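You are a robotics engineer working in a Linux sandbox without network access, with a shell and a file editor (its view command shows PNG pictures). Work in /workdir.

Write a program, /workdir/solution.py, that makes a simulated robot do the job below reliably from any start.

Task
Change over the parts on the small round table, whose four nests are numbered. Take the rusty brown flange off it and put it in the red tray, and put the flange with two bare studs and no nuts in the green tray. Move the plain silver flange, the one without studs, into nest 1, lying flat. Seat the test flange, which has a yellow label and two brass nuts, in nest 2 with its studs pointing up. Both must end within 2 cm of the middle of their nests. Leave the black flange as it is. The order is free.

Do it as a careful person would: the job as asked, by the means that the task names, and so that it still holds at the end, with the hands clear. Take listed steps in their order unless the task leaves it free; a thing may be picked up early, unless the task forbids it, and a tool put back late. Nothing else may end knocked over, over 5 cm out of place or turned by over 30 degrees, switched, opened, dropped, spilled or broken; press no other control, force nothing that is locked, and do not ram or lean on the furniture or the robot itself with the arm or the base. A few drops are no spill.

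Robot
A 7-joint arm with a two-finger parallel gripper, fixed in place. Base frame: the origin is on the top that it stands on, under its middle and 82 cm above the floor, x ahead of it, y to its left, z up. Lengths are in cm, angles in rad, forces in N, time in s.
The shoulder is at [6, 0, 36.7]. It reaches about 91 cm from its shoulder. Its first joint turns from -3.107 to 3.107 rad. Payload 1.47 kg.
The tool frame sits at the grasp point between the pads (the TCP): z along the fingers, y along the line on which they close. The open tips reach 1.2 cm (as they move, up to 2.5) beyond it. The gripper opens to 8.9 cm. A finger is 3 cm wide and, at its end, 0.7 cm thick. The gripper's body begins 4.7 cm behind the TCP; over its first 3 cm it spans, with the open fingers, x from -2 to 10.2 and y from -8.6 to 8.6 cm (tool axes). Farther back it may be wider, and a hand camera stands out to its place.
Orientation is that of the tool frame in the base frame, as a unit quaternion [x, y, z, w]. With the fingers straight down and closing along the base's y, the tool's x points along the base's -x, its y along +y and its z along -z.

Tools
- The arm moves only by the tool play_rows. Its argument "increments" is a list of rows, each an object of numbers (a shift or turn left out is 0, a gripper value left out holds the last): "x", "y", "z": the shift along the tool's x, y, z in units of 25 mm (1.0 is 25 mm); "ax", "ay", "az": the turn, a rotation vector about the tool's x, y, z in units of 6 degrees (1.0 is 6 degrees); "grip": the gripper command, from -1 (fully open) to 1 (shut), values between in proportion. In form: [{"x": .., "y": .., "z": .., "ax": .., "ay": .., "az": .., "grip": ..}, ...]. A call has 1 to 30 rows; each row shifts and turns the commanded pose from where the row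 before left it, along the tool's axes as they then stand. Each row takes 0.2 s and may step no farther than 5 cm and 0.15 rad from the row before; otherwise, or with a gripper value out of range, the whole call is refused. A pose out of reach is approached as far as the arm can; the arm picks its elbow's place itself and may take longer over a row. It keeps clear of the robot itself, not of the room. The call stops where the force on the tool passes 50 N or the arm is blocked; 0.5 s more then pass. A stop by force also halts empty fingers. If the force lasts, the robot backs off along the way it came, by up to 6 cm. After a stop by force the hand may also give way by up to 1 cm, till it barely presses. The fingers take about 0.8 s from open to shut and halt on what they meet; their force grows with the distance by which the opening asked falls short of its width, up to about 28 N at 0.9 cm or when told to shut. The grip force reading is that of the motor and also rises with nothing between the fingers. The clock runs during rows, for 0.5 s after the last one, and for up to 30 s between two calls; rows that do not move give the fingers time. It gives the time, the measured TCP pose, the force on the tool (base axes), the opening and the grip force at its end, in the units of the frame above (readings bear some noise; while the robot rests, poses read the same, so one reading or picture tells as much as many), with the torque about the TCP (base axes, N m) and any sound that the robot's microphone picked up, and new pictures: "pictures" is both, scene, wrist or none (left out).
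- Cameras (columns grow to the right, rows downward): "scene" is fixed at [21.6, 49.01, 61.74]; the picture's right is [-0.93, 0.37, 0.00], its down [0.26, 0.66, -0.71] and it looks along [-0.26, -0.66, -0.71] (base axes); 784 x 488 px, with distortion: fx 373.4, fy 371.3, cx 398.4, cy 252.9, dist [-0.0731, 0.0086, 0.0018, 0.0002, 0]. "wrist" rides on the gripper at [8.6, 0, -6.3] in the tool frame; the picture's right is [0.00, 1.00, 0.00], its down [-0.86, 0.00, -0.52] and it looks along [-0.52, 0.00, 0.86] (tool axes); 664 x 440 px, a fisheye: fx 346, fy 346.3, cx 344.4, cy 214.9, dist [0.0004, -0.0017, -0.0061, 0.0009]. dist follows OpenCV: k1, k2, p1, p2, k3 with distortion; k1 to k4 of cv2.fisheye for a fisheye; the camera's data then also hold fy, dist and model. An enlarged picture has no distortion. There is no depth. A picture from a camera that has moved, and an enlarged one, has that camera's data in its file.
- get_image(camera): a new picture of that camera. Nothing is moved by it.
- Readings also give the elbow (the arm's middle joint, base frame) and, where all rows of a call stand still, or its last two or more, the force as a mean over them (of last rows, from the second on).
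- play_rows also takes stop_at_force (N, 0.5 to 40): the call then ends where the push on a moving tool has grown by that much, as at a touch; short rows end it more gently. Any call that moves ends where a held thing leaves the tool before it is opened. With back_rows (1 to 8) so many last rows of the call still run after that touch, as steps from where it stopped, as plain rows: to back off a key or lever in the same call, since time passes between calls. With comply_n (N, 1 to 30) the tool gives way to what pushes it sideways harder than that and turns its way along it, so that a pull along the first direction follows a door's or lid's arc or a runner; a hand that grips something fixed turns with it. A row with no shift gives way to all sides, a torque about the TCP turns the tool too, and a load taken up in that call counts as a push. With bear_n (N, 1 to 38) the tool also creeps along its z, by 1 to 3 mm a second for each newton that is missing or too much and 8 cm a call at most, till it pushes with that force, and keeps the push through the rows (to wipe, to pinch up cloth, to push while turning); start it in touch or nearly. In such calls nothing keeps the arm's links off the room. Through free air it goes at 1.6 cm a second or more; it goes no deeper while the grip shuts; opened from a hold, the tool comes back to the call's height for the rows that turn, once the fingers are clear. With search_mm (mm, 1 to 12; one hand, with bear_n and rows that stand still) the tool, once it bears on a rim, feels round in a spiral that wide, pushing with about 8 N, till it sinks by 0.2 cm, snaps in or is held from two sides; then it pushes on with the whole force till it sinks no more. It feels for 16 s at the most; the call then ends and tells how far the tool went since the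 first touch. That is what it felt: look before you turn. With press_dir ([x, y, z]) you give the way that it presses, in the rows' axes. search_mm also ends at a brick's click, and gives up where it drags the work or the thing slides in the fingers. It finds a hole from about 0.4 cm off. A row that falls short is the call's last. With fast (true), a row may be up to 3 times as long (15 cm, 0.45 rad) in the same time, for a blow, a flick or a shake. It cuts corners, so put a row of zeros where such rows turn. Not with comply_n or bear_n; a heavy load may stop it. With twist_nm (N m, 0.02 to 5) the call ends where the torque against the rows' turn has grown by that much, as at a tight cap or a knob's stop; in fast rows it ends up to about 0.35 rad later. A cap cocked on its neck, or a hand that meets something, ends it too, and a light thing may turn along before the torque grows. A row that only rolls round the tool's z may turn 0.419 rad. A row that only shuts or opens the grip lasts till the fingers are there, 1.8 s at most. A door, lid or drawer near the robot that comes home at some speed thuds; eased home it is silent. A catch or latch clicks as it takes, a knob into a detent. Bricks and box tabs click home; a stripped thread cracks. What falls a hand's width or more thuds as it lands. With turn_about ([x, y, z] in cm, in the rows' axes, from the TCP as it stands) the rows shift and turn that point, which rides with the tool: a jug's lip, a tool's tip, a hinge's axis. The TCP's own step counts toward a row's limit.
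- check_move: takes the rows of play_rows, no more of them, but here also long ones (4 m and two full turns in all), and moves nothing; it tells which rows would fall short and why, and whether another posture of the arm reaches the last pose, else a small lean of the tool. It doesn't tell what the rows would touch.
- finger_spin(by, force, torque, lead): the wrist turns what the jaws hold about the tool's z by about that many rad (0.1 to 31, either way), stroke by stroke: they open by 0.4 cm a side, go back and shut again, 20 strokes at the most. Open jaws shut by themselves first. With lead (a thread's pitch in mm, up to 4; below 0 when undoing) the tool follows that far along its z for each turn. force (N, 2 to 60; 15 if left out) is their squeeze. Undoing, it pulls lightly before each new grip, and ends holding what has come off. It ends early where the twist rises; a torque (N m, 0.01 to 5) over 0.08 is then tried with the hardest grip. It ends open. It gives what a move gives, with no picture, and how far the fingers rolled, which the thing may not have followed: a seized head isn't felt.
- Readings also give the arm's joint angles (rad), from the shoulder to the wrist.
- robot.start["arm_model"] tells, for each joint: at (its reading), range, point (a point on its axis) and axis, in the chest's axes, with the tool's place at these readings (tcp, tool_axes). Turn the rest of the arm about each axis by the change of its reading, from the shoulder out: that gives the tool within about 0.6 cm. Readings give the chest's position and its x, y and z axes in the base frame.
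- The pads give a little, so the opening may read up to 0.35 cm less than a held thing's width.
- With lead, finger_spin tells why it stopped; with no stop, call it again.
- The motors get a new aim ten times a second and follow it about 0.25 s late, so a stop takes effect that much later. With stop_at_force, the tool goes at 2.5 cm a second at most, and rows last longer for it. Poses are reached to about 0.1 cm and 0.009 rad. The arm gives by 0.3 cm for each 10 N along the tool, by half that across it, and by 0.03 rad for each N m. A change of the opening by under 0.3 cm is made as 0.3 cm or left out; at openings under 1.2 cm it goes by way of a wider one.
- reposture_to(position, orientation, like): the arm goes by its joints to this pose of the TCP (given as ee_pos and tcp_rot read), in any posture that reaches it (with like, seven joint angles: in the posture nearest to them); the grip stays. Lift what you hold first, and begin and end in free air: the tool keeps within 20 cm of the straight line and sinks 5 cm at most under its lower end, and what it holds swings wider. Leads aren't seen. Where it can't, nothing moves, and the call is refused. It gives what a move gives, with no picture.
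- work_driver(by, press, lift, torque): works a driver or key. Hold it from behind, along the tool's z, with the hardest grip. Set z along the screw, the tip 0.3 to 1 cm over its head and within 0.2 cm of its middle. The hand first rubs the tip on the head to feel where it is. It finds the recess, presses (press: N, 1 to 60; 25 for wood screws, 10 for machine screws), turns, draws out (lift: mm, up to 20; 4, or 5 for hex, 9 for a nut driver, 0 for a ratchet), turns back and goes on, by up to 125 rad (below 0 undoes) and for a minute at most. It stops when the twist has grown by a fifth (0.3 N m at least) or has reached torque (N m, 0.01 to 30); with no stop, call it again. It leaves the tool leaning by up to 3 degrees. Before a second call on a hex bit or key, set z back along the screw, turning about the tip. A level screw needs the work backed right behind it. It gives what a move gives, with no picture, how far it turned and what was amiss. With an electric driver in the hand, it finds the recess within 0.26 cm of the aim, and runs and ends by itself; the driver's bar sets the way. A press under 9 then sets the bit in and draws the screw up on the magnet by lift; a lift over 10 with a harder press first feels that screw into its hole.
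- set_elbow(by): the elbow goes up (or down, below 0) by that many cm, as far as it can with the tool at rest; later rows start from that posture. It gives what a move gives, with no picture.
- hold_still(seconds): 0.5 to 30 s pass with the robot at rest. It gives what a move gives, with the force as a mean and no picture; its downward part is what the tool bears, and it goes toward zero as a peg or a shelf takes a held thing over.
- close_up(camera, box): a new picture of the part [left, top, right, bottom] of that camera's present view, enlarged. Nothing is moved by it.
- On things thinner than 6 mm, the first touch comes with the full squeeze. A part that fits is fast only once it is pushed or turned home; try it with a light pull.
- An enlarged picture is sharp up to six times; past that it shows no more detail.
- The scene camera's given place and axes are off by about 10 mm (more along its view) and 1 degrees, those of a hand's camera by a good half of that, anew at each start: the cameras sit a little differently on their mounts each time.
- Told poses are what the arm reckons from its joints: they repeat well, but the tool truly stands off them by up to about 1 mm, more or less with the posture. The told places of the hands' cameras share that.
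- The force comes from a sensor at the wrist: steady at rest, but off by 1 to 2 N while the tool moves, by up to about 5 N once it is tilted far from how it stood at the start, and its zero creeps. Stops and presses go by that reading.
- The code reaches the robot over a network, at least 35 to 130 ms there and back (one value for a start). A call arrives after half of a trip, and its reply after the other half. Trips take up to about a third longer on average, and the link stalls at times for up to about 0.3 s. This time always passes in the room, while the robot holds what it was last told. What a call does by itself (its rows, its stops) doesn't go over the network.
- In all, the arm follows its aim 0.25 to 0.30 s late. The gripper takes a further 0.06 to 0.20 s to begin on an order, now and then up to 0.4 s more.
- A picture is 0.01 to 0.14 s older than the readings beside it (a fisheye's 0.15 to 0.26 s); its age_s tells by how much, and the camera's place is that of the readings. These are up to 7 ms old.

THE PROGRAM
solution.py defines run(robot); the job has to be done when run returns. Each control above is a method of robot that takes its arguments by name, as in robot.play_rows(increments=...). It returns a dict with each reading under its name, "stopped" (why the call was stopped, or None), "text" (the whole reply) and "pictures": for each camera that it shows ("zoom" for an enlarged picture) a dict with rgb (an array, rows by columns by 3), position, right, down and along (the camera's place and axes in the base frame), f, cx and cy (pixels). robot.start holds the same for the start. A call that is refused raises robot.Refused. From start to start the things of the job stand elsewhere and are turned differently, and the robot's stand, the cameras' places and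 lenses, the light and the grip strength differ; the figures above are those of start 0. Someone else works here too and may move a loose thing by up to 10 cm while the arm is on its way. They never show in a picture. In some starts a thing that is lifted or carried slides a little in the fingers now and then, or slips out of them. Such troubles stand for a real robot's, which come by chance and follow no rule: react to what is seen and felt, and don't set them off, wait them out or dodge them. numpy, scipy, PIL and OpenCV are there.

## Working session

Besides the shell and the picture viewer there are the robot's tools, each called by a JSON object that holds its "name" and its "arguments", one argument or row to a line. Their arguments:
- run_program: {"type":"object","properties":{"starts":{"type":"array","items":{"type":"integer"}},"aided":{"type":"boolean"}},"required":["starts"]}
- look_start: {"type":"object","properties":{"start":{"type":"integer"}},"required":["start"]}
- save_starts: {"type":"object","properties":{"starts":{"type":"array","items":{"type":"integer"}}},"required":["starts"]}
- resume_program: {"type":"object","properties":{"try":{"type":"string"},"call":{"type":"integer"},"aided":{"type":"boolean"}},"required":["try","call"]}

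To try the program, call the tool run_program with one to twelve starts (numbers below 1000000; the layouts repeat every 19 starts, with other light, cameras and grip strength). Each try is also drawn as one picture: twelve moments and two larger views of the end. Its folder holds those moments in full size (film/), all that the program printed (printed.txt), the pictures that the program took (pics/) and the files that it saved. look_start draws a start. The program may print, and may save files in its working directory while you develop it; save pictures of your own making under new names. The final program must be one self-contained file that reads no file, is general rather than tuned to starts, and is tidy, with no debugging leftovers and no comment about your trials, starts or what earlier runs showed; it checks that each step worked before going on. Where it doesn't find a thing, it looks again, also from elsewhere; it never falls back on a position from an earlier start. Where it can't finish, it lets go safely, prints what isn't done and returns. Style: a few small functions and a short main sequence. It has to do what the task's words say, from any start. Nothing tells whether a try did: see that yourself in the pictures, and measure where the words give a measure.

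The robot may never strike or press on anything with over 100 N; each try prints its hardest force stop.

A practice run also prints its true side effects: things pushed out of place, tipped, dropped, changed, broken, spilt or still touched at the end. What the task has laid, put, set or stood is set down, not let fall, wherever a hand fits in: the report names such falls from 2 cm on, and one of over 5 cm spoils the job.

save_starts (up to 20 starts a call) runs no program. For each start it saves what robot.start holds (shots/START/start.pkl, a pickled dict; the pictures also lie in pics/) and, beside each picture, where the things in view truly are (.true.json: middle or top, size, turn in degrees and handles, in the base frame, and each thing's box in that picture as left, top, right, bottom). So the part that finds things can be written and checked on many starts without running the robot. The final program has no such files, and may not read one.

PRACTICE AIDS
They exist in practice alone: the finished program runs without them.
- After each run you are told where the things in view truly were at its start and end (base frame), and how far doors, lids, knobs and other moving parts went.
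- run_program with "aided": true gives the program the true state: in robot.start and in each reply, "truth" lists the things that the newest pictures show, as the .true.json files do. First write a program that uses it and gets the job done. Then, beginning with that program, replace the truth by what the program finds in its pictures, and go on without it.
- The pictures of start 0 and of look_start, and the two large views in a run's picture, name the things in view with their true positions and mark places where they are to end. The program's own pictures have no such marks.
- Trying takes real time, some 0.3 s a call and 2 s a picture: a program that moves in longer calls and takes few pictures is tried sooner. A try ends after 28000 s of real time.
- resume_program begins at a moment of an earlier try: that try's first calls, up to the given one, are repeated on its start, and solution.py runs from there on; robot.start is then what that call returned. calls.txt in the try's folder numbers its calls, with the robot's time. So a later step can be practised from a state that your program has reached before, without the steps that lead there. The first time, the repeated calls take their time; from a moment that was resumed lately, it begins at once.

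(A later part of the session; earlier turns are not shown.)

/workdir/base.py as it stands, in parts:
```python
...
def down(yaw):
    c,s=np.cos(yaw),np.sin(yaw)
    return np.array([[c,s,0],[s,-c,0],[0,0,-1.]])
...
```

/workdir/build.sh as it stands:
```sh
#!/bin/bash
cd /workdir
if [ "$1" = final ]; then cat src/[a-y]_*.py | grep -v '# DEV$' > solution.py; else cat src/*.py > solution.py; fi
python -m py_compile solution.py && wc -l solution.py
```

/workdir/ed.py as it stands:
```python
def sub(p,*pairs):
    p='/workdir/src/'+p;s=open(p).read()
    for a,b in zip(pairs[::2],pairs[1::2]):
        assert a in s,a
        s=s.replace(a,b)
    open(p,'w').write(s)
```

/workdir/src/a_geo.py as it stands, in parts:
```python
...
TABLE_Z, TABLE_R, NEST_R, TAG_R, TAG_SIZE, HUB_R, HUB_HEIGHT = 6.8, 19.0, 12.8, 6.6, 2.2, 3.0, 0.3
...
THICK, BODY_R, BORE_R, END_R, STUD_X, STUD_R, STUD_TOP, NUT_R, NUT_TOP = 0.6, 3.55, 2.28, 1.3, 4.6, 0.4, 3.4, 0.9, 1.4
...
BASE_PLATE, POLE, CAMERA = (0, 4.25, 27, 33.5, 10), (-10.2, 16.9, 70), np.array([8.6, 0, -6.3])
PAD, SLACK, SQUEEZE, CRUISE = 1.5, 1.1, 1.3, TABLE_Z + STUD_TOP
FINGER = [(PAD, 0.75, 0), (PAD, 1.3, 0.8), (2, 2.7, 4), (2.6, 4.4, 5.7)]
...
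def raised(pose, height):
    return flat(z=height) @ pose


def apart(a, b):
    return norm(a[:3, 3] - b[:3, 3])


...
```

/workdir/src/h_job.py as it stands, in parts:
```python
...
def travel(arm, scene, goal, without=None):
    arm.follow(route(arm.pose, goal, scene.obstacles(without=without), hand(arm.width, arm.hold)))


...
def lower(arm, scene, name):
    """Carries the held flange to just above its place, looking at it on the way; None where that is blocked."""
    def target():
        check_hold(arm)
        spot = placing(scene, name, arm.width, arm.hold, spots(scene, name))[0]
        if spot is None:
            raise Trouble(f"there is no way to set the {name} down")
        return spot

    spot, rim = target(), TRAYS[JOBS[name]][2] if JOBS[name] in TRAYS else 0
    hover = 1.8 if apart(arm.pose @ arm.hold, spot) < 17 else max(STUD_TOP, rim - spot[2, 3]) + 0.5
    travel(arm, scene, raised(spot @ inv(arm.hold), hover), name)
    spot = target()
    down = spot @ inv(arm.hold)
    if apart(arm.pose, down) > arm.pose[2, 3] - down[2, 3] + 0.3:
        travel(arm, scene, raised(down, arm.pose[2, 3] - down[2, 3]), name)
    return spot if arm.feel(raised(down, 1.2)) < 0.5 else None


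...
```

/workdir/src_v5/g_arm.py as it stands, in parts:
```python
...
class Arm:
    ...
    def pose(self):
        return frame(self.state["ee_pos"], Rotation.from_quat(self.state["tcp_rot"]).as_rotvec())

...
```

```bash
cd /workdir; python3 - <<'E'
from ed import sub
sub('h_job.py','''    if apart(arm.pose, down) > arm.pose[2, 3] - down[2, 3] + 0.3:
        travel(arm, scene, raised(down, arm.pose[2, 3] - down[2, 3]), name)''',
'''    hover = max(arm.pose[2, 3] - down[2, 3], HOVER)
    if apart(arm.pose, down) > hover + 0.3:
        travel(arm, scene, raised(down, hover), name)''',
'hover = 1.8 if apart','hover = HOVER if apart')
sub('a_geo.py','PAD, SLACK, SQUEEZE, CRUISE = 1.5, 1.1, 1.3, TABLE_Z + STUD_TOP','PAD, SLACK, SQUEEZE, HOVER, CRUISE = 1.5, 1.1, 1.3, 1.8, TABLE_Z + STUD_TOP')
E
sed -n '/^def lower/,/^def place/p' src/h_job.py; grep -h "force on the tool passed" runs/0[2-3]*_start*/log.txt | grep -v Trouble | cut -c1-200 | head -20; ./lg.sh 037_start307 120 | sed -n 1,22p
```

```text
def lower(arm, scene, name):
    """Carries the held flange to just above its place, looking at it on the way; None where that is blocked."""
    def target():
        check_hold(arm)
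        spot = placing(scene, name, arm.width, arm.hold, spots(scene, name))[0]
        if spot is None:
            raise Trouble(f"there is no way to set the {name} down")
        return spot

    spot, rim = target(), TRAYS[JOBS[name]][2] if JOBS[name] in TRAYS else 0
    hover = HOVER if apart(arm.pose @ arm.hold, spot) < 17 else max(STUD_TOP, rim - spot[2, 3]) + 0.5
    travel(arm, scene, raised(spot @ inv(arm.hold), hover), name)
    spot = target()
    down = spot @ inv(arm.hold)
    hover = max(arm.pose[2, 3] - down[2, 3], HOVER)
    if apart(arm.pose, down) > hover + 0.3:
        travel(arm, scene, raised(down, hover), name)
    return spot if arm.feel(raised(down, 1.2)) < 0.5 else None


def place(arm, scene, name):
  402 ! stopped in row 15: the force on the tool passed its limit at 50 N (the readings are from after the stop); the commanded pose is now the measured one [] [30.87, -0.66, 9.69] [-0.3, -0.5, -2.0] 
   78 !! grip (np.float64(5.800000000000001),) stopped in row 1: the force on the tool passed its limit at 50 N (the  [31.25, 4.32, 8.46] 8.19 [31.34, 4.31, 8.71] 7.08 [1.6, 0.3, -0.4]
  107 !! grip (np.float64(5.800000000000002),) stopped in row 1: the force on the tool passed its limit at 50 N (the  [29.06, -2.59, 8.51] 8.2 [29.07, -2.54, 8.67] 7.12 [-1.9, -0.5, 2.6]
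  116 ! stopped in row 16: the force on the tool passed its limit at 50 N (the readings are from after the stop); the commanded pose is now the measured one [] [67.4, -41.37, 8.85] [-0.3, -1.4, -0.2] 
 20 find_table ([41.6, 17.48, 6.8, -180.0, 0.0], ([-0.07, 0.57, 0.77]), {'red tray': [0.07, -26.65, 0.0, 50.83, 0.0], 'b
 39 find [23.99, 39.97, 0.0, 98.43, 0.0]
 50 find [42.25, 3.85, 7.06, 103.44, 4.74]
 50 grasp cost ((7.1), (2.3), ([42.1, 4.3, 8.9, 87.7, -0. , 4.5]))
 60 closed [-0.9, 0.3, 0.9] 7.25 [41.99, 4.29, 8.98]
 63 check_hold ([-0.58, 0.12, 1.84, -8.41, 1.62], 7.25, [-0.3, 0.3, -2.5])
 69 check_hold ([-0.48, 0.05, 1.87, -8.72, 1.7], 7.25, [-0.3, 0.3, -2.5])
 70 check_hold ([-0.46, 0.07, 1.89, -8.65, 1.72], 7.25, [-0.1, 0.4, -2.6])
 74 felt short 5.04 [41.99, 17.72, 9.1] [-0.3, 0.1, -2.1]
 94 find [41.68, 17.51, 7.12, 29.68, 0.47]
 100 find [23.97, 39.97, 0.0, 98.35, 0.0]
 100 is_done False
 102 find [24.0, 39.98, 0.0, 98.36, 0.0]
 112 find [41.7, 17.52, 7.14, 29.52, 0.72]
 112 grasp cost ((7.1), (0.2), ([41.7, 17.5, 8.6, 3.4, -0. , 0.3]))
 120 Trouble: the bare-studded flange is no longer where it was
 131 find [23.97, 39.97, 0.0, 98.4, 0.0]
 142 find [42.07, 11.86, 7.05, 20.89, 2.6]
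 142 grasp cost ((7.1), (1.0), ([ 42.1, 11.8, 8.8, -15.2, 0. , -2.5]))
 155 closed [0.0, 0.3, 0.8] 7.18 [42.12, 11.76, 8.81]
 158 check_hold ([-0.11, 0.07, 1.81, -18.59, 0.94], 7.18, [0.0, 0.2, -2.0])
 160 check_hold ([-0.09, 0.04, 1.84, -18.8, 1.11], 7.18, [0.0, 0.0, -2.4])
```

```bash
cd /workdir; f=$(grep -l "402 ! stopped in row 15" runs/0[2-3]*_start*/log.txt); echo $f; sed 's/np.float64//g; s/array//g; s/  */ /g' $f | awk '$1>=375 && $1<=410' | cut -c1-200 | grep -v "> find\|> check\|> lift"
```

```text
runs/020_start213/log.txt
 377 pic 49 find<transfer<change_over [35.34, 5.34, 22.44, 70.62, 0.36] elbow [-1.32, -3.3, 65.4] J [0.3, -0.4, -0.2, 2.8, -0.1, 0.8, -1.0]
 377 find [34.79, 3.98, 6.74, 143.73, 0.19]
 377 > pick ['plain flange']
 377 grasp cost ((2.3), (4.4), ([34.4, 6.8, 9.3, -4.8, -0. , 0.2]))
 386 pic 50 pick<transfer<change_over [34.33, 6.88, 10.55, 8.49, 0.57] elbow [10.6, 1.2, 66.09] J [0.2, -0.0, 0.1, 2.9, -0.0, 0.3, 0.1]
 392 > place ['plain flange']
 392 pic 51 check_hold<target<lower<place [34.42, 6.75, 10.67, 8.95, 0.26] elbow [10.51, 1.1, 66.09] J [0.2, -0.0, 0.1, 2.9, 0.0, 0.3, 0.1]
 392 check_hold ([-0.06, 2.99, 2.54, -136.87, 1.08], 2.44, [0.3, -0.1, -1.6])
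 396 pic 52 check_hold<target<lower<place [30.9, -0.57, 11.82, -46.93, 1.13] elbow [4.67, 0.39, 66.39] J [-0.1, -0.2, 0.1, 3.0, 0.0, 0.3, 0.8]
 396 check_hold ([0.0, 2.88, 2.56, -136.99, 1.19], 2.44, [0.3, 0.0, -2.0])
 397 pic 53 check_hold<place<transfer [30.85, -0.61, 11.15, -47.18, 0.99] elbow [5.91, 0.3, 66.5] J [-0.1, -0.2, 0.0, 3.0, 0.1, 0.3, 0.8]
 397 check_hold ([0.03, 2.89, 2.56, -137.0, 1.15], 2.44, [0.3, -0.2, -1.8])
 402 ! stopped in row 15: the force on the tool passed its limit at 50 N (the readings are from after the stop); the commanded pose is now the measured one [] [30.87, -0.66, 9.69] [-0.3, -0.5, -2.0] [
 402 felt short 0.77 [30.87, -0.66, 9.69] [-0.3, -0.5, -2.0]
 407 > is_done ['plain flange']
 410 pic 54 find<is_done<transfer [29.33, -3.93, 22.91, -69.32, 0.16] elbow [-9.7, 3.91, 61.72] J [-0.2, -0.8, 0.1, 3.0, 0.1, 0.9, 1.0]
```

```bash
cd /workdir; rm -rf src_v6; cp -r src src_v6; ./build.sh final; md5sum solution.py; grep -n "DEV\|pickle\|open(\|truth" solution.py; python3 -m pyflakes solution.py 2>&1 | head; awk 'length>130' solution.py | wc -l; diff solution_final_v5.py solution.py
```

```text
1078 solution.py
500c3973ec075ead81af24a55f3d011f  solution.py
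python3.13: No module named pyflakes
0
18c18
< JOBS = {"rusty flange": "red tray", "bare-studded flange": "green tray", "plain flange": "nest 1", "test flange": "nest 2"}
---
> JOBS = {"bare-studded flange": "green tray", "rusty flange": "red tray", "plain flange": "nest 1", "test flange": "nest 2"}
41c41
< PAD, SLACK, SQUEEZE, CRUISE = 1.5, 1.1, 1.3, TABLE_Z + STUD_TOP
---
> PAD, SLACK, SQUEEZE, HOVER, CRUISE = 1.5, 1.1, 1.3, 1.8, TABLE_Z + STUD_TOP
86a87,90
> def skew(pose):
>     return wrap(heading(pose) - bearing(pose))
> 
> 
562c566
<     return (span < UPPER_ARM + FOREARM - 0.6) & (span > 14) & (abs(wrap(heading(poses) - bearing(poses))) < 2.4)
---
>     return (span < UPPER_ARM + FOREARM - 0.6) & (span > 14) & (abs(skew(poses)) < 2.4)
580c584
<     cost = 3 * slant(poses) + 0.1 * wrap(heading(poses) - bearing(poses)) ** 2
---
>     cost = 3 * slant(poses) + 0.1 * skew(poses) ** 2
655c659,660
<     """Level poses at the flange's goal, with the cost of each and of each cm that it would fall there."""
---
>     """Level poses at the flange's goal, with the cost of each and of each cm that it would fall there. In a tray,
>     those that need little turning are best: they make for a short, low carry."""
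659c664,665
<         return [(pose, cost, 1) for pose, cost in open_places(scene, name, scene.things[goal], box, TRAY_FLOOR, 2)]
---
>         return [(pose, cost + 0.6 * abs(wrap(skew(pose) - skew(scene.things[name]))), 1)
>                 for pose, cost in open_places(scene, name, scene.things[goal], box, TRAY_FLOOR, 2)]
735,736c741,742
< def arc(start, goal):
<     """A way round the robot."""
---
> def arc(start, goal, bow):
>     """A way round the robot, bowed towards it by so much."""
744c750,752
<     return [flat(*SHOULDER, q[0]) @ frame(q[1:4], q[4:]) @ DOWN for q in np.linspace(a, b, count + 1)[1:]]
---
>     steps = np.linspace(a, b, count + 1)
>     steps[:, 1] -= bow * np.sin(np.linspace(0, np.pi, count + 1))
>     return [flat(*SHOULDER, q[0]) @ frame(q[1:4], q[4:]) @ DOWN for q in steps]
753a762,766
>     def over(bow):
>         across = arc(*[raised(pose, max(CRUISE - lowest(pose, boxes), 0)) for pose in (start, goal)], bow)
>         across = np.array([*map(raised, across, maximum_filter1d([safe_lift(pose) for pose in across], 3))])
>         return across[:, 2, 3].max() + 0.5 * bow + 30 * (~reachable(across)).any(), [start, *across, goal]
> 
757,759c770
<     ends = [raised(pose, max(CRUISE - lowest(pose, boxes), 0)) for pose in (start, goal)]
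<     across = [ends[0], *arc(*ends)]
<     way = [start, *map(raised, across, maximum_filter1d([safe_lift(pose) for pose in across], 3)), goal]
---
>     way = min(map(over, (0, 5)), key=lambda option: option[0])[1]
962c973
<     hover = 1.8 if apart(arm.pose @ arm.hold, spot) < 17 else max(STUD_TOP, rim - spot[2, 3]) + 0.5
---
>     hover = HOVER if apart(arm.pose @ arm.hold, spot) < 17 else max(STUD_TOP, rim - spot[2, 3]) + 0.5
966,967c977,979
<     if apart(arm.pose, down) > arm.pose[2, 3] - down[2, 3] + 0.3:
<         travel(arm, scene, raised(down, arm.pose[2, 3] - down[2, 3]), name)
---
>     hover = max(arm.pose[2, 3] - down[2, 3], HOVER)
>     if apart(arm.pose, down) > hover + 0.3:
>         travel(arm, scene, raised(down, hover), name)
```

{"name": "run_program", "arguments": {
  "starts": [334,335,336,337,338,339,340,341,342,343,344,345]
}}

```text
start 334: the program ran to its end; ended at 580 s after 250 calls; force stops 0; side effects: none; picture: runs/038_start334/film.png
truly, at the start (base frame, cm): rusty flange middle [31.7, 14.3, 7.1], turned 41.0 degrees; red scrap tray top [2.6, -35.4, 0.3], turned 105.0 degrees; zinc-plated flange middle [41.5, 30.3, 7.1], turned 180.0 degrees; round table nest one top [28.7, 17.5, 6.8], turned -90.0 degrees; bare studded flange middle [41.2, 4.7, 8.5], turned 0.0 degrees; green tray top [22.1, 45.0, 0.3], turned -85.0 degrees; studded test flange middle [0.4, 43.9, 1.7], turned -90.0 degrees; round table nest two top [41.5, 4.7, 6.8], turned 0.0 degrees; blackened flange middle [54.3, 17.5, 7.1], turned 90.0 degrees; green tray middle [22.1, 45.0, 2.0], turned -85.0 degrees; brass nut middle [0.4, 39.3, 1.0], turned -90.0 degrees; brass nut middle [0.4, 48.5, 1.0], turned -90.0 degrees; small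 round table middle [41.5, 17.5, 6.2], turned to -0.0 degrees (shut 0.0, open 360.0); grey tray middle [50.0, 54.0, 2.0], turned -90.0 degrees
truly, at the end (base frame, cm): rusty flange middle [3.1, -37.5, 0.7], turned -90.0 degrees; red scrap tray top [2.6, -35.4, 0.3], turned 105.0 degrees; zinc-plated flange middle [28.8, 17.6, 7.1], turned -90.0 degrees; round table nest one top [28.7, 17.5, 6.8], turned -90.0 degrees; bare studded flange middle [22.3, 43.3, 2.1], turned 90.0 degrees; green tray top [22.1, 45.0, 0.3], turned -85.0 degrees; studded test flange middle [41.6, 4.7, 8.5], turned 180.0 degrees; round table nest two top [41.5, 4.7, 6.8], turned 0.0 degrees; blackened flange middle [54.3, 17.5, 7.1], turned 90.0 degrees; brass nut middle [46.2, 4.7, 7.8], turned 180.0 degrees; brass nut middle [37.0, 4.7, 7.8], turned 180.0 degrees; small round table middle [41.5, 17.5, 6.2], turned to 0.0 degrees (shut 0.0, open 360.0); round table power switch middle [23.1, -4.8, 5.2], turned to 0.0 degrees (shut 0.0, open 90.0)
truly, parts that move: small round table turns from 0 (shut) to 360 (open) degrees: -0 at the start, -0 to -0 on the way, 0 at the end; round table power switch turns from 0 (shut) to 90 (open) degrees: 0 at the start, 0 to 0 on the way, 0 at the end; round table index button slides from 0 (shut) to 4 (open) mm: -0 at the start, -0 to -0 on the way, -0 at the end; scale power button slides from 0 (shut) to 4 (open) mm: -0 at the start, -0 to -0 on the way, -0 at the end; scale pan slides from 0 (shut) to 8 (open) mm: -0 at the start, -0 to -0 on the way, -0 at the end; gauge plunger slides from 0 (shut) to 70 (open) mm: 0 at the start, 0 to 0 on the way, 0 at the end; scale tare button slides from 0 (shut) to 4 (open) mm: -0 at the start, -0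 to -0 on the way, -0 at the end
Trouble: the bare-studded flange is no longer where it was
All four flanges are in place.

start 335: the program ran to its end; ended at 542 s after 225 calls; force stops 0; side effects: none; picture: runs/038_start335/film.png
truly, at the start (base frame, cm): rusty flange middle [28.7, -7.5, 7.1], turned -90.0 degrees; zinc-plated flange middle [41.5, 5.3, 7.1], turned 180.0 degrees; round table nest one top [28.7, -7.5, 6.8], turned -90.0 degrees; bare studded flange middle [41.2, -20.3, 8.5], turned 0.0 degrees; green tray top [25.2, 21.2, 0.3], turned -104.0 degrees; studded test flange middle [-2.9, 27.2, 1.7], turned -90.0 degrees; round table nest two top [41.5, -20.3, 6.8], turned 0.0 degrees; blackened flange middle [54.3, -7.5, 7.1], turned 90.0 degrees; small round table middle [41.5, -7.5, 6.2], turned to -0.0 degrees (shut 0.0, open 360.0); round table power switch middle [23.1, -29.8, 5.2], turned to 0.0 degrees (shut 0.0, open 90.0)
truly, at the end (base frame, cm): rusty flange middle [2.0, -37.1, 0.7], turned -90.0 degrees; red scrap tray top [1.4, -40.9, 0.3], turned -96.0 degrees; zinc-plated flange middle [28.8, -7.5, 7.1], turned 90.0 degrees; round table nest one top [28.7, -7.5, 6.8], turned -90.0 degrees; bare studded flange middle [25.7, 23.4, 2.1], turned 60.0 degrees; green tray top [25.2, 21.2, 0.3], turned -104.0 degrees; studded test flange middle [41.7, -20.3, 8.5], turned 180.0 degrees; round table nest two top [41.5, -20.3, 6.8], turned 0.0 degrees; blackened flange middle [54.3, -7.5, 7.1], turned 90.0 degrees; brass nut middle [37.1, -20.3, 7.8], turned 180.0 degrees; brass nut middle [46.3, -20.3, 7.8], turned 180.0 degrees; small round table middle [41.5, -7.5, 6.2], turned to -0.0 degrees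 (shut 0.0, open 360.0); round table power switch middle [23.1, -29.8, 5.2], turned to 0.0 degrees (shut 0.0, open 90.0); round table index button middle [23.1, -35.9, 4.5], slid to -0.0 (shut 0.0, open 0.4)
truly, parts that move: small round table turns from 0 (shut) to 360 (open) degrees: -0 at the start, -0 to -0 on the way, -0 at the end; round table power switch turns from 0 (shut) to 90 (open) degrees: 0 at the start, 0 to 0 on the way, 0 at the end; round table index button slides from 0 (shut) to 4 (open) mm: -0 at the start, -0 to -0 on the way, -0 at the end; scale power button slides from 0 (shut) to 4 (open) mm: -0 at the start, -0 to -0 on the way, -0 at the end; scale pan slides from 0 (shut) to 8 (open) mm: -0 at the start, -0 to -0 on the way, -0 at the end; scale tare button slides from 0 (shut) to 4 (open) mm: -0 at the start, -0 to -0 on the way, -0 at the end; gauge plunger slides from 0 (shut) to 70 (open) mm: 0 at the start, 0 to 0 on the way, 0 at the end
Trouble: the arm fell short
All four flanges are in place.

start 336: the program ran to its end; ended at 632 s after 265 calls; force stops 0; side effects: none; picture: runs/038_start336/film.png
truly, at the start (base frame, cm): rusty flange middle [68.0, 27.4, 7.1], turned -135.0 degrees; red scrap tray top [32.7, 23.8, 0.3], turned 58.0 degrees; zinc-plated flange middle [82.3, 28.3, 7.1], turned 135.0 degrees; round table nest one top [68.0, 27.4, 6.8], turned -135.0 degrees; bare studded flange middle [67.7, 13.6, 8.5], turned 66.0 degrees; green tray top [65.7, 51.3, 0.3], turned 101.0 degrees; studded test flange middle [80.5, 77.7, 1.7], turned -135.0 degrees; round table nest two top [68.0, 9.3, 6.8], turned -45.0 degrees; blackened flange middle [86.1, 9.4, 7.1], turned 45.0 degrees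; red scrap tray middle [32.7, 23.8, 4.5], turned 58.0 degrees; round table power switch middle [48.3, 15.6, 5.2], turned to 0.0 degrees (shut 0.0, open 90.0); round table index button middle [44.0, 11.3, 4.5], slid to -0.0 (shut 0.0, open 0.4)
truly, at the end (base frame, cm): rusty flange middle [30.8, 20.7, 0.7], turned -120.0 degrees; red scrap tray top [32.7, 23.8, 0.3], turned 58.0 degrees; zinc-plated flange middle [68.1, 27.5, 7.1], turned -135.0 degrees; round table nest one top [68.0, 27.4, 6.8], turned -135.0 degrees; bare studded flange middle [64.4, 45.0, 2.1], turned 30.0 degrees; green tray top [65.7, 51.3, 0.3], turned 101.0 degrees; studded test flange middle [80.5, 77.7, 1.7], turned -135.0 degrees; round table nest two top [68.0, 9.3, 6.8], turned -45.0 degrees; blackened flange middle [86.1, 9.4, 7.1], turned 45.0 degrees; gauge plunger middle [41.6, -29.5, 20.7], slid to 0.0 (shut 0.0, open 7.0); scale power button middle [50.5, -11.2, 4.1], slid to -0.0 (shut 0.0, open 0.4); scale tare button middle [47.2, -14.4, 4.1], slid to -0.0 (shut 0.0, open 0.4); stud middle [41.4, -2.5, 2.0], turned -132.0 degrees; stud middle [39.6, -2.7, 2.1], turned 43.0 degrees; steel cup middle [41.0, -2.8, 2.5], turned -135.0 degrees; round table index button middle [44.0, 11.3, 4.5], slid to -0.0 (shut 0.0, open 0.4)
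truly, parts that move: round table power switch turns from 0 (shut) to 90 (open) degrees: 0 at the start, 0 to 0 on the way, 0 at the end; round table index button slides from 0 (shut) to 4 (open) mm: -0 at the start, -0 to -0 on the way, -0 at the end; small round table turns from 0 (shut) to 360 (open) degrees: 0 at the start, 0 to 0 on the way, 0 at the end; scale pan slides from 0 (shut) to 8 (open) mm: -0 at the start, -0 to -0 on the way, -0 at the end; scale power button slides from 0 (shut) to 4 (open) mm: -0 at the start, -0 to -0 on the way, -0 at the end; scale tare button slides from 0 (shut) to 4 (open) mm: -0 at the start, -0 to -0 on the way, -0 at the end; gauge plunger slides from 0 (shut) to 70 (open) mm: 0 at the start, 0 to 0 on the way, 0 at the end
Trouble: the test flange is nowhere to be seen within reach
Trouble: the test flange is nowhere to be seen within reach
Trouble: the test flange is nowhere to be seen within reach
Trouble: the test flange is nowhere to be seen within reach
Trouble: the test flange is nowhere to be seen within reach
Trouble: the test flange is nowhere to be seen within reach
Not done: the test flange has not been set down in nest 2.

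start 337: the program ran to its end; ended at 472 s after 201 calls; force stops 0; side effects: none; picture: runs/038_start337/film.png
truly, at the start (base frame, cm): rusty flange middle [31.3, 4.1, 7.1], turned 139.0 degrees; red scrap tray top [4.2, -38.4, 0.3], turned -92.0 degrees; zinc-plated flange middle [38.2, 22.3, 7.1], turned 180.0 degrees; round table nest one top [28.7, 7.5, 6.8], turned -90.0 degrees; bare studded flange middle [42.2, -6.0, 8.7], turned 98.0 degrees; green tray top [21.3, 21.3, 0.3], turned -95.0 degrees; studded test flange middle [0.7, 37.1, 1.7], turned -90.0 degrees; round table nest two top [41.5, -5.3, 6.8], turned 0.0 degrees; blackened flange middle [51.9, 11.1, 7.1], turned 110.0 degrees; grey tray middle [50.0, 44.0, 2.0], turned -90.0 degrees; green tray middle [21.3, 21.3, 2.0], turned -95.0 degrees
truly, at the end (base frame, cm): rusty flange middle [4.2, -40.5, 0.7], turned 90.0 degrees; red scrap tray top [4.2, -38.4, 0.3], turned -92.0 degrees; zinc-plated flange middle [28.8, 7.5, 7.1], turned 90.0 degrees; round table nest one top [28.7, 7.5, 6.8], turned -90.0 degrees; bare studded flange middle [19.4, 27.7, 2.1], turned -120.0 degrees; green tray top [21.3, 21.3, 0.3], turned -95.0 degrees; studded test flange middle [41.6, -5.2, 8.5], turned 179.0 degrees; round table nest two top [41.5, -5.3, 6.8], turned 0.0 degrees; blackened flange middle [51.9, 11.1, 7.1], turned 110.0 degrees; brass nut middle [46.2, -5.2, 7.8], turned 179.0 degrees; brass nut middle [37.0, -5.1, 7.8], turned 179.0 degrees; small round table middle [41.5, 7.5, 6.2], turned to -0.0 degrees (shut 0.0, open 360.0); round table power switch middle [23.1, -14.8, 5.2], turned to 0.0 degrees (shut 0.0, open 90.0); scale pan middle [54.2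, -30.0, 4.9], slid to -0.0 (shut 0.0, open 0.8)
truly, parts that move: small round table turns from 0 (shut) to 360 (open) degrees: 0 at the start, 0 to 0 on the way, -0 at the end; round table power switch turns from 0 (shut) to 90 (open) degrees: 0 at the start, 0 to 0 on the way, 0 at the end; round table index button slides from 0 (shut) to 4 (open) mm: -0 at the start, -0 to -0 on the way, -0 at the end; scale power button slides from 0 (shut) to 4 (open) mm: -0 at the start, -0 to -0 on the way, -0 at the end; scale pan slides from 0 (shut) to 8 (open) mm: -0 at the start, -0 to -0 on the way, -0 at the end; scale tare button slides from 0 (shut) to 4 (open) mm: -0 at the start, -0 to -0 on the way, -0 at the end
All four flanges are in place.

start 338: the program ran to its end; ended at 475 s after 217 calls; force stops 0; side effects: none; picture: runs/038_start338/film.png
truly, at the start (base frame, cm): rusty flange middle [47.5, -28.7, 7.1], turned -180.0 degrees; red scrap tray top [32.7, -3.7, 0.3], turned -107.0 degrees; zinc-plated flange middle [60.3, -41.5, 7.1], turned 90.0 degrees; round table nest one top [47.5, -28.7, 6.8], turned 180.0 degrees; bare studded flange middle [34.7, -41.2, 8.5], turned -90.0 degrees; green tray top [66.3, -10.1, 0.3], turned 104.0 degrees; studded test flange middle [90.3, -2.6, 1.7], turned -180.0 degrees; round table nest two top [34.7, -41.5, 6.8], turned -90.0 degrees; blackened flange middle [47.5, -54.3, 7.1], turned 0.0 degrees; red scrap tray middle [32.7, -3.7, 4.5], turned -107.0 degrees; round table power switch middle [25.2, -23.1, 5.2], turned to 0.0 degrees (shut 0.0, open 90.0); round table index button middle [19.1, -23.1, 4.5], slid to -0.0 (shut 0.0, open 0.4); small round table middle [47.5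, -41.5, 6.2], turned to -0.0 degrees (shut 0.0, open 360.0); green tray middle [66.3, -10.1, 2.0], turned 104.0 degrees
truly, at the end (base frame, cm): rusty flange middle [29.4, -6.8, 0.7], turned -180.0 degrees; red scrap tray top [32.7, -3.7, 0.3], turned -107.0 degrees; zinc-plated flange middle [47.6, -28.9, 7.1], turned 180.0 degrees; round table nest one top [47.5, -28.7, 6.8], turned 180.0 degrees; bare studded flange middle [66.9, -12.0, 2.1], turned 0.0 degrees; green tray top [66.3, -10.1, 0.3], turned 104.0 degrees; studded test flange middle [34.7, -41.6, 8.5], turned 90.0 degrees; round table nest two top [34.7, -41.5, 6.8], turned -90.0 degrees; blackened flange middle [47.5, -54.3, 7.1], turned 0.0 degrees; brass nut middle [34.7, -37.0, 7.8], turned 90.0 degrees; brass nut middle [34.8, -46.2, 7.8], turned 90.0 degrees; round table power switch middle [25.2, -23.1, 5.2], turned to 0.0 degrees (shut 0.0, open 90.0); round table index button middle [19.1, -23.1, 4.5], slid to -0.0 (shut 0.0, open 0.4); small round table middle [47.5, -41.5, 6.2], turned to -0.0 degrees (shut 0.0, open 360.0); scale power button middle [7.8, -43.6, 4.1], slid to -0.0 (shut 0.0, open 0.4); stud middle [7.5, -31.1, 2.0], turned -177.0 degrees
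truly, parts that move: round table power switch turns from 0 (shut) to 90 (open) degrees: 0 at the start, 0 to 0 on the way, 0 at the end; round table index button slides from 0 (shut) to 4 (open) mm: -0 at the start, -0 to -0 on the way, -0 at the end; small round table turns from 0 (shut) to 360 (open) degrees: -0 at the start, -0 to -0 on the way, -0 at the end; scale pan slides from 0 (shut) to 8 (open) mm: -0 at the start, -0 to -0 on the way, -0 at the end; scale power button slides from 0 (shut) to 4 (open) mm: -0 at the start, -0 to -0 on the way, -0 at the end; scale tare button slides from 0 (shut) to 4 (open) mm: -0 at the start, -0 to -0 on the way, -0 at the end
Trouble: the flange slipped out
All four flanges are in place.

start 339: the program ran to its end; ended at 470 s after 206 calls; force stops 0; side effects: none; picture: runs/038_start339/film.png
truly, at the start (base frame, cm): rusty flange middle [66.5, -30.2, 7.3], turned 26.0 degrees; red scrap tray top [35.9, -2.9, 0.3], turned -87.0 degrees; zinc-plated flange middle [77.9, -37.7, 7.1], turned 89.0 degrees; round table nest one top [67.5, -28.7, 6.8], turned 180.0 degrees; bare studded flange middle [54.8, -41.2, 8.5], turned -90.0 degrees; green tray top [92.4, -18.8, 0.3], turned 175.0 degrees; studded test flange middle [83.5, 5.2, 1.7], turned 180.0 degrees; round table nest two top [54.7, -41.5, 6.8], turned -90.0 degrees; blackened flange middle [71.2, -51.9, 7.1], turned 56.0 degrees; round table power switch middle [45.2, -23.1, 5.2], turned to 0.0 degrees (shut 0.0, open 90.0); round table index button middle [39.1, -23.1, 4.5], slid to -0.0 (shut 0.0, open 0.4); stud middle [27.5, -31.1, 2.0], turned -177.0 degrees; stud middle [26.1, -30.0, 2.1], turned -2.0 degrees;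 steel cup middle [27.0, -31.0, 2.5], turned 180.0 degrees; stud middle [27.0, -28.8, 1.1], turned 85.0 degrees; stud middle [27.0, -30.3, 1.1], turned -95.0 degrees
truly, at the end (base frame, cm): rusty flange middle [35.6, 1.2, 0.7], turned 60.0 degrees; red scrap tray top [35.9, -2.9, 0.3], turned -87.0 degrees; zinc-plated flange middle [67.5, -28.8, 7.1], turned 180.0 degrees; round table nest one top [67.5, -28.7, 6.8], turned 180.0 degrees; bare studded flange middle [86.5, -18.2, 2.1], turned 0.0 degrees; green tray top [92.4, -18.8, 0.3], turned 175.0 degrees; studded test flange middle [54.7, -41.5, 8.5], turned -90.0 degrees; round table nest two top [54.7, -41.5, 6.8], turned -90.0 degrees; blackened flange middle [71.2, -51.9, 7.1], turned 56.0 degrees; round table index button middle [39.1, -23.1, 4.5], slid to -0.0 (shut 0.0, open 0.4); round table power switch middle [45.2, -23.1, 5.2], turned to 0.0 degrees (shut 0.0, open 90.0); brass nut middle [54.8, -36.9, 7.8], turned -90.0 degrees; stud middle [27.5, -31.1, 2.0], turned -177.0 degrees; stud middle [26.1, -30.0, 2.1], turned -2.0 degrees; steel cup middle [27.0, -31.0, 2.5], turned 180.0 degrees; stud middle [27.0, -28.8, 1.1], turned 85.0 degrees
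truly, parts that move: round table power switch turns from 0 (shut) to 90 (open) degrees: 0 at the start, 0 to 0 on the way, 0 at the end; round table index button slides from 0 (shut) to 4 (open) mm: -0 at the start, -0 to -0 on the way, -0 at the end; small round table turns from 0 (shut) to 360 (open) degrees: 0 at the start, 0 to 0 on the way, 0 at the end; scale pan slides from 0 (shut) to 8 (open) mm: -0 at the start, -0 to -0 on the way, -0 at the end; scale power button slides from 0 (shut) to 4 (open) mm: -0 at the start, -0 to -0 on the way, -0 at the end; scale tare button slides from 0 (shut) to 4 (open) mm: -0 at the start, -0 to -0 on the way, -0 at the end; gauge plunger slides from 0 (shut) to 70 (open) mm: 0 at the start, 0 to 0 on the way, 0 at the end
Trouble: the flange slipped out
Trouble: the flange slipped out
All four flanges are in place.

start 340: the program ran to its end; ended at 497 s after 214 calls; force stops 0; side effects: none; picture: runs/038_start340/film.png
truly, at the start (base frame, cm): rusty flange middle [30.6, -0.9, 7.1], turned 72.0 degrees; red scrap tray top [0.7, -46.1, 0.3], turned -75.0 degrees; zinc-plated flange middle [41.5, 15.3, 7.1], turned 180.0 degrees; round table nest one top [28.7, 2.5, 6.8], turned -90.0 degrees; bare studded flange middle [42.0, -10.2, 8.5], turned 177.0 degrees; green tray top [24.8, 36.5, 0.3], turned -97.0 degrees; studded test flange middle [-4.9, 37.4, 1.7], turned -90.0 degrees; round table nest two top [41.5, -10.3, 6.8], turned 0.0 degrees; blackened flange middle [54.3, 2.5, 7.1], turned 90.0 degrees; small round table middle [41.5, 2.5, 6.2], turned to 0.0 degrees (shut 0.0, open 360.0); round table power switch middle [23.1, -19.8, 5.2], turned to 0.0 degrees (shut 0.0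, open 90.0); grey tray middle [50.0, 39.0, 2.0], turned -90.0 degrees
truly, at the end (base frame, cm): rusty flange middle [1.2, -48.2, 0.7], turned -90.0 degrees; red scrap tray top [0.7, -46.1, 0.3], turned -75.0 degrees; zinc-plated flange middle [28.8, 2.6, 7.1], turned -91.0 degrees; round table nest one top [28.7, 2.5, 6.8], turned -90.0 degrees; bare studded flange middle [25.1, 38.5, 2.1], turned -120.0 degrees; green tray top [24.8, 36.5, 0.3], turned -97.0 degrees; studded test flange middle [41.6, -10.2, 8.5], turned 180.0 degrees; round table nest two top [41.5, -10.3, 6.8], turned 0.0 degrees; blackened flange middle [54.3, 2.5, 7.1], turned 90.0 degrees; brass nut middle [46.2, -10.2, 7.8], turned 180.0 degrees; brass nut middle [37.0, -10.2, 7.8], turned 180.0 degrees; small round table middle [41.5, 2.5, 6.2], turned to -0.0 degrees (shut 0.0, open 360.0); round table power switch middle [23.1, -19.8, 5.2], turned to 0.0 degrees (shut 0.0, open 90.0); scale pan middle [54.2, -35.0, 4.9], slid to -0.0 (shut 0.0, open 0.8); round table index button middle [23.1, -25.9, 4.5], slid to -0.0 (shut 0.0, open 0.4)
truly, parts that move: small round table turns from 0 (shut) to 360 (open) degrees: 0 at the start, 0 to 0 on the way, -0 at the end; round table power switch turns from 0 (shut) to 90 (open) degrees: 0 at the start, 0 to 0 on the way, 0 at the end; round table index button slides from 0 (shut) to 4 (open) mm: -0 at the start, -0 to -0 on the way, -0 at the end; scale power button slides from 0 (shut) to 4 (open) mm: -0 at the start, -0 to -0 on the way, -0 at the end; scale pan slides from 0 (shut) to 8 (open) mm: -0 at the start, -0 to -0 on the way, -0 at the end; scale tare button slides from 0 (shut) to 4 (open) mm: -0 at the start, -0 to -0 on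 the way, -0 at the end; gauge plunger slides from 0 (shut) to 70 (open) mm: 0 at the start, 0 to 0 on the way, 0 at the end
All four flanges are in place.

start 341: the program ran to its end; ended at 555 s after 234 calls; force stops 0; side effects: none; picture: runs/038_start341/film.png
truly, at the start (base frame, cm): rusty flange middle [32.1, 6.4, 7.1], turned 105.0 degrees; red scrap tray top [-0.7, -38.9, 0.3], turned -102.0 degrees; zinc-plated flange middle [41.5, 15.3, 7.1], turned 180.0 degrees; round table nest one top [28.7, 2.5, 6.8], turned -90.0 degrees; bare studded flange middle [45.7, -7.3, 8.5], turned 115.0 degrees; green tray top [21.8, 36.7, 0.3], turned -91.0 degrees; studded test flange middle [-0.5, 38.5, 1.7], turned -90.0 degrees; round table nest two top [41.5, -10.3, 6.8], turned 0.0 degrees; blackened flange middle [54.3, 2.5, 7.1], turned 90.0 degrees; small round table middle [41.5, 2.5, 6.2], turned to -0.0 degrees (shut 0.0, open 360.0); grey tray middle [50.0, 39.0, 2.0], turned -90.0 degrees; green tray middle [21.8, 36.7, 2.0], turned -91.0 degrees
truly, at the end (base frame, cm): rusty flange middle [0.2, -35.0, 0.7], turned 90.0 degrees; red scrap tray top [-0.7, -38.9, 0.3], turned -102.0 degrees; zinc-plated flange middle [28.7, 2.6, 7.1], turned -91.0 degrees; round table nest one top [28.7, 2.5, 6.8], turned -90.0 degrees; bare studded flange middle [21.9, 34.8, 2.1], turned -179.0 degrees; green tray top [21.8, 36.7, 0.3], turned -91.0 degrees; studded test flange middle [41.6, -10.3, 8.5], turned 180.0 degrees; round table nest two top [41.5, -10.3, 6.8], turned 0.0 degrees; blackened flange middle [54.3, 2.5, 7.1], turned 90.0 degrees; brass nut middle [46.2, -10.3, 7.8], turned 180.0 degrees; brass nut middle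 [37.0, -10.3, 7.8], turned 180.0 degrees; small round table middle [41.5, 2.5, 6.2], turned to -0.0 degrees (shut 0.0, open 360.0); round table power switch middle [23.1, -19.8, 5.2], turned to 0.0 degrees (shut 0.0, open 90.0); scale pan middle [54.2, -35.0, 4.9], slid to -0.0 (shut 0.0, open 0.8); round table index button middle [23.1, -25.9, 4.5], slid to -0.0 (shut 0.0, open 0.4)
truly, parts that move: small round table turns from 0 (shut) to 360 (open) degrees: -0 at the start, -0 to -0 on the way, -0 at the end; round table power switch turns from 0 (shut) to 90 (open) degrees: 0 at the start, 0 to 0 on the way, 0 at the end; round table index button slides from 0 (shut) to 4 (open) mm: -0 at the start, -0 to -0 on the way, -0 at the end; scale power button slides from 0 (shut) to 4 (open) mm: -0 at the start, -0 to -0 on the way, -0 at the end; scale pan slides from 0 (shut) to 8 (open) mm: -0 at the start, -0 to -0 on the way, -0 at the end; scale tare button slides from 0 (shut) to 4 (open) mm: -0 at the start, -0 to -0 on the way, -0 at the end; gauge plunger slides from 0 (shut) to 70 (open) mm: 0 at the start, 0 to 0 on the way, 0 at the end
Trouble: the flange slipped out
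All four flanges are in place.

start 342: the program ran to its end; ended at 491 s after 210 calls; force stops 0; side effects: none; picture: runs/038_start342/film.png
truly, at the start (base frame, cm): rusty flange middle [30.9, -2.6, 7.4], turned -126.0 degrees; red scrap tray top [6.0, -34.2, 0.3], turned 104.0 degrees; zinc-plated flange middle [41.5, 10.3, 7.1], turned 180.0 degrees; round table nest one top [28.7, -2.5, 6.8], turned -90.0 degrees; bare studded flange middle [44.7, -11.2, 8.8], turned 116.0 degrees; green tray top [20.8, 23.4, 0.3], turned -88.0 degrees; studded test flange middle [-6.1, 31.6, 1.7], turned -90.0 degrees; round table nest two top [41.5, -15.3, 6.8], turned 0.0 degrees; blackened flange middle [54.3, -2.5, 7.1], turned 90.0 degrees; small round table middle [41.5, -2.5, 6.2], turned to -0.0 degrees (shut 0.0, open 360.0)
truly, at the end (base frame, cm): rusty flange middle [5.0, -30.3, 0.7], turned 90.0 degrees; red scrap tray top [6.0, -34.2, 0.3], turned 104.0 degrees; zinc-plated flange middle [28.7, -2.5, 7.1], turned 91.0 degrees; round table nest one top [28.7, -2.5, 6.8], turned -90.0 degrees; bare studded flange middle [20.8, 27.7, 2.1], turned -120.0 degrees; green tray top [20.8, 23.4, 0.3], turned -88.0 degrees; studded test flange middle [41.7, -15.3, 8.5], turned 179.0 degrees; round table nest two top [41.5, -15.3, 6.8], turned 0.0 degrees; blackened flange middle [54.3, -2.5, 7.1], turned 90.0 degrees; brass nut middle [46.3, -15.3, 7.8], turned 179.0 degrees; brass nut middle [37.1, -15.3, 7.8], turned 179.0 degrees; small round table middle [41.5, -2.5, 6.2], turned to -0.0 degrees (shut 0.0, open 360.0); round table power switch middle [23.1, -24.8, 5.2], turned to 0.0 degrees (shut 0.0, open 90.0); round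 table index button middle [23.1, -30.9, 4.5], slid to -0.0 (shut 0.0, open 0.4); scale pan middle [54.2, -40.0, 4.9], slid to -0.0 (shut 0.0, open 0.8)
truly, parts that move: small round table turns from 0 (shut) to 360 (open) degrees: -0 at the start, -0 to -0 on the way, -0 at the end; round table power switch turns from 0 (shut) to 90 (open) degrees: 0 at the start, 0 to 0 on the way, 0 at the end; round table index button slides from 0 (shut) to 4 (open) mm: -0 at the start, -0 to -0 on the way, -0 at the end; scale power button slides from 0 (shut) to 4 (open) mm: -0 at the start, -0 to -0 on the way, -0 at the end; scale pan slides from 0 (shut) to 8 (open) mm: -0 at the start, -0 to -0 on the way, -0 at the end; scale tare button slides from 0 (shut) to 4 (open) mm: -0 at the start, -0 to -0 on the way, -0 at the end; gauge plunger slides from 0 (shut) to 70 (open) mm: 0 at the start, 0 to 0 on the way, 0 at the end
All four flanges are in place.

start 343: the program ran to its end; ended at 707 s after 297 calls; force stops 0; side effects: none; picture: runs/038_start343/film.png
truly, at the start (base frame, cm): rusty flange middle [28.7, -2.5, 7.1], turned -90.0 degrees; red scrap tray top [1.6, -40.2, 0.3], turned 132.0 degrees; zinc-plated flange middle [41.5, 10.3, 7.1], turned 180.0 degrees; round table nest one top [28.7, -2.5, 6.8], turned -90.0 degrees; bare studded flange middle [44.8, -12.3, 8.5], turned -154.0 degrees; green tray top [22.1, 35.5, 0.3], turned -101.0 degrees; studded test flange middle [-1.0, 38.6, 1.7], turned -90.0 degrees; round table nest two top [41.5, -15.3, 6.8], turned 0.0 degrees; blackened flange middle [54.3, -2.5, 7.1], turned 90.0 degrees; round table power switch middle [23.1, -24.8, 5.2], turned to 0.0 degrees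 (shut 0.0, open 90.0); round table index button middle [23.1, -30.9, 4.5], slid to -0.0 (shut 0.0, open 0.4); scale power button middle [43.6, -42.2, 4.1], slid to -0.0 (shut 0.0, open 0.4); stud middle [31.1, -42.5, 2.0], turned -87.0 degrees; steel cup middle [31.0, -43.0, 2.5], turned -90.0 degrees; stud middle [29.9, -43.9, 2.1], turned 88.0 degrees; stud middle [31.7, -43.0, 1.1], turned 175.0 degrees
truly, at the end (base frame, cm): rusty flange middle [4.3, -43.4, 0.7], turned -90.0 degrees; red scrap tray top [1.6, -40.2, 0.3], turned 132.0 degrees; zinc-plated flange middle [28.7, -2.7, 7.1], turned 90.0 degrees; round table nest one top [28.7, -2.5, 6.8], turned -90.0 degrees; bare studded flange middle [21.9, 33.8, 2.1], turned -121.0 degrees; green tray top [22.1, 35.5, 0.3], turned -101.0 degrees; studded test flange middle [41.7, -15.2, 8.5], turned 180.0 degrees; round table nest two top [41.5, -15.3, 6.8], turned 0.0 degrees; blackened flange middle [54.3, -2.5, 7.1], turned 90.0 degrees; brass nut middle [46.3, -15.3, 7.8], turned 180.0 degrees; brass nut middle [37.1, -15.2, 7.8], turned 180.0 degrees; small round table middle [41.5, -2.5, 6.2], turned to -0.0 degrees (shut 0.0, open 360.0); round table power switch middle [23.1, -24.8, 5.2], turned to 0.0 degrees (shut 0.0, open 90.0); round table index button middle [23.1, -30.9, 4.5], slid to -0.0 (shut 0.0, open 0.4); scale pan middle [54.2, -40.0, 4.9], slid to -0.0 (shut 0.0, open 0.8)
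truly, parts that move: round table power switch turns from 0 (shut) to 90 (open) degrees: 0 at the start, 0 to 0 on the way, 0 at the end; round table index button slides from 0 (shut) to 4 (open) mm: -0 at the start, -0 to -0 on the way, -0 at the end; scale power button slides from 0 (shut) to 4 (open) mm: -0 at the start, -0 to -0 on the way, -0 at the end; scale tare button slides from 0 (shut) to 4 (open) mm: -0 at the start, -0 to -0 on the way, -0 at the end; small round table turns from 0 (shut) to 360 (open) degrees: -0 at the start, -0 to -0 on the way, -0 at the end; scale pan slides from 0 (shut) to 8 (open) mm: -0 at the start, -0 to -0 on the way, -0 at the end; gauge plunger slides from 0 (shut) to 70 (open) mm: 0 at the start, 0 to 0 on the way, 0 at the end
Trouble: the flange slipped out
Trouble: the flange slipped out
Trouble: the flange slipped out
Trouble: the flange slipped out
Trouble: the flange slipped out
Trouble: the flange slipped out
All four flanges are in place.

start 344: the program ran to its end; ended at 496 s after 207 calls; force stops 0; side effects: none; picture: runs/038_start344/film.png
truly, at the start (base frame, cm): rusty flange middle [31.1, -2.8, 7.4], turned 20.0 degrees; red scrap tray top [0.5, -35.6, 0.3], turned -94.0 degrees; zinc-plated flange middle [41.5, 10.3, 7.1], turned 180.0 degrees; round table nest one top [28.7, -2.5, 6.8], turned -90.0 degrees; bare studded flange middle [42.1, -17.9, 8.9], turned 131.0 degrees; green tray top [24.6, 21.1, 0.3], turned -8.0 degrees; studded test flange middle [3.8, 27.1, 1.7], turned -90.0 degrees; round table nest two top [41.5, -15.3, 6.8], turned 0.0 degrees; blackened flange middle [54.3, -2.5, 7.1], turned 90.0 degrees; round table power switch middle [23.1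, -24.8, 5.2], turned to 0.0 degrees (shut 0.0, open 90.0); round table index button middle [23.1, -30.9, 4.5], slid to -0.0 (shut 0.0, open 0.4); small round table middle [41.5, -2.5, 6.2], turned to 0.0 degrees (shut 0.0, open 360.0); stud middle [31.1, -42.5, 2.0], turned -87.0 degrees; scale power button middle [43.6, -42.2, 4.1], slid to -0.0 (shut 0.0, open 0.4); steel cup middle [31.0, -43.0, 2.5], turned -90.0 degrees; stud middle [29.9, -43.9, 2.1], turned 88.0 degrees
truly, at the end (base frame, cm): rusty flange middle [0.3, -37.7, 0.7], turned -119.0 degrees; red scrap tray top [0.5, -35.6, 0.3], turned -94.0 degrees; zinc-plated flange middle [28.8, -2.6, 7.1], turned 91.0 degrees; round table nest one top [28.7, -2.5, 6.8], turned -90.0 degrees; bare studded flange middle [22.7, 21.5, 2.1], turned -91.0 degrees; green tray top [24.6, 21.1, 0.3], turned -8.0 degrees; studded test flange middle [41.7, -15.2, 8.5], turned -180.0 degrees; round table nest two top [41.5, -15.3, 6.8], turned 0.0 degrees; blackened flange middle [54.3, -2.5, 7.1], turned 90.0 degrees; brass nut middle [46.3, -15.2, 7.8], turned -180.0 degrees; brass nut middle [37.1, -15.2, 7.8], turned -180.0 degrees; small round table middle [41.5, -2.5, 6.2], turned to -0.0 degrees (shut 0.0, open 360.0); round table power switch middle [23.1, -24.8, 5.2], turned to 0.0 degrees (shut 0.0, open 90.0); round table index button middle [23.1, -30.9, 4.5], slid to -0.0 (shut 0.0, open 0.4); scale pan middle [54.2, -40.0, 4.9], slid to -0.0 (shut 0.0, open 0.8)
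truly, parts that move: round table power switch turns from 0 (shut) to 90 (open) degrees: 0 at the start, 0 to 0 on the way, 0 at the end; round table index button slides from 0 (shut) to 4 (open) mm: -0 at the start, -0 to -0 on the way, -0 at the end; small round table turns from 0 (shut) to 360 (open) degrees: 0 at the start, 0 to 0 on the way, -0 at the end; scale power button slides from 0 (shut) to 4 (open) mm: -0 at the start, -0 to -0 on the way, -0 at the end; scale tare button slides from 0 (shut) to 4 (open) mm: -0 at the start, -0 to -0 on the way, -0 at the end; scale pan slides from 0 (shut) to 8 (open) mm: -0 at the start, -0 to -0 on the way, -0 at the end; gauge plunger slides from 0 (shut) to 70 (open) mm: 0 at the start, 0 to 0 on the way, 0 at the end
All four flanges are in place.

start 345: the program ran to its end; ended at 625 s after 264 calls; force stops 0; side effects: none; picture: runs/038_start345/film.png
truly, at the start (base frame, cm): rusty flange middle [28.4, 19.0, 7.4], turned -18.0 degrees; red scrap tray top [7.1, -30.6, 0.3], turned -162.0 degrees; zinc-plated flange middle [38.1, 32.6, 7.1], turned 180.0 degrees; round table nest one top [28.7, 17.5, 6.8], turned -90.0 degrees; bare studded flange middle [42.0, 3.9, 8.7], turned -77.0 degrees; green tray top [23.9, 39.9, 0.3], turned -82.0 degrees; studded test flange middle [0.1, 41.2, 1.7], turned -90.0 degrees; round table nest two top [41.5, 4.7, 6.8], turned 0.0 degrees; blackened flange middle [54.3, 17.5, 7.1], turned 90.0 degrees; scale pan middle [54.2, -20.0, 4.9], slid to -0.0 (shut 0.0, open 0.8); scale power button middle [43.6, -22.2, 4.1], slid to -0.0 (shut 0.0, open 0.4); counting scale middle [50.7, -20.0, 1.8], turned -90.0 degrees; scale tare button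 middle [43.6, -26.8, 4.1], slid to -0.0 (shut 0.0, open 0.4); gauge plunger middle [50.3, -41.5, 20.7], slid to 0.0 (shut 0.0, open 7.0); round table power switch middle [23.1, -4.8, 5.2], turned to 0.0 degrees (shut 0.0, open 90.0); round table index button middle [23.1, -10.9, 4.5], slid to -0.0 (shut 0.0, open 0.4)
truly, at the end (base frame, cm): rusty flange middle [4.4, -29.3, 0.7], turned -90.0 degrees; red scrap tray top [7.1, -30.6, 0.3], turned -162.0 degrees; zinc-plated flange middle [28.8, 17.6, 7.1], turned -90.0 degrees; round table nest one top [28.7, 17.5, 6.8], turned -90.0 degrees; bare studded flange middle [24.0, 40.3, 2.1], turned 60.0 degrees; green tray top [23.9, 39.9, 0.3], turned -82.0 degrees; studded test flange middle [41.7, 4.8, 8.5], turned 179.0 degrees; round table nest two top [41.5, 4.7, 6.8], turned 0.0 degrees; blackened flange middle [54.3, 17.5, 7.1], turned 90.0 degrees; brass nut middle [46.3, 4.7, 7.8], turned 179.0 degrees; brass nut middle [37.1, 4.8, 7.8], turned 179.0 degrees; small round table middle [41.5, 17.5, 6.2], turned to 0.0 degrees (shut 0.0, open 360.0); round table power switch middle [23.1, -4.8, 5.2], turned to 0.0 degrees (shut 0.0, open 90.0); scale pan middle [54.2, -20.0, 4.9], slid to -0.0 (shut 0.0, open 0.8)
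truly, parts that move: scale pan slides from 0 (shut) to 8 (open) mm: -0 at the start, -0 to -0 on the way, -0 at the end; scale power button slides from 0 (shut) to 4 (open) mm: -0 at the start, -0 to -0 on the way, -0 at the end; scale tare button slides from 0 (shut) to 4 (open) mm: -0 at the start, -0 to -0 on the way, -0 at the end; gauge plunger slides from 0 (shut) to 70 (open) mm: 0 at the start, 0 to 0 on the way, 0 at the end; round table power switch turns from 0 (shut) to 90 (open) degrees: 0 at the start, 0 to 0 on the way, 0 at the end; round table index button slides from 0 (shut) to 4 (open) mm: -0 at the start, -0 to -0 on the way, -0 at the end; small round table turns from 0 (shut) to 360 (open) degrees: -0 at the start, -0 to -0 on the way, 0 at the end
Trouble: the fingers missed the bare-studded flange
Trouble: the flange slipped out
All four flanges are in place.
```

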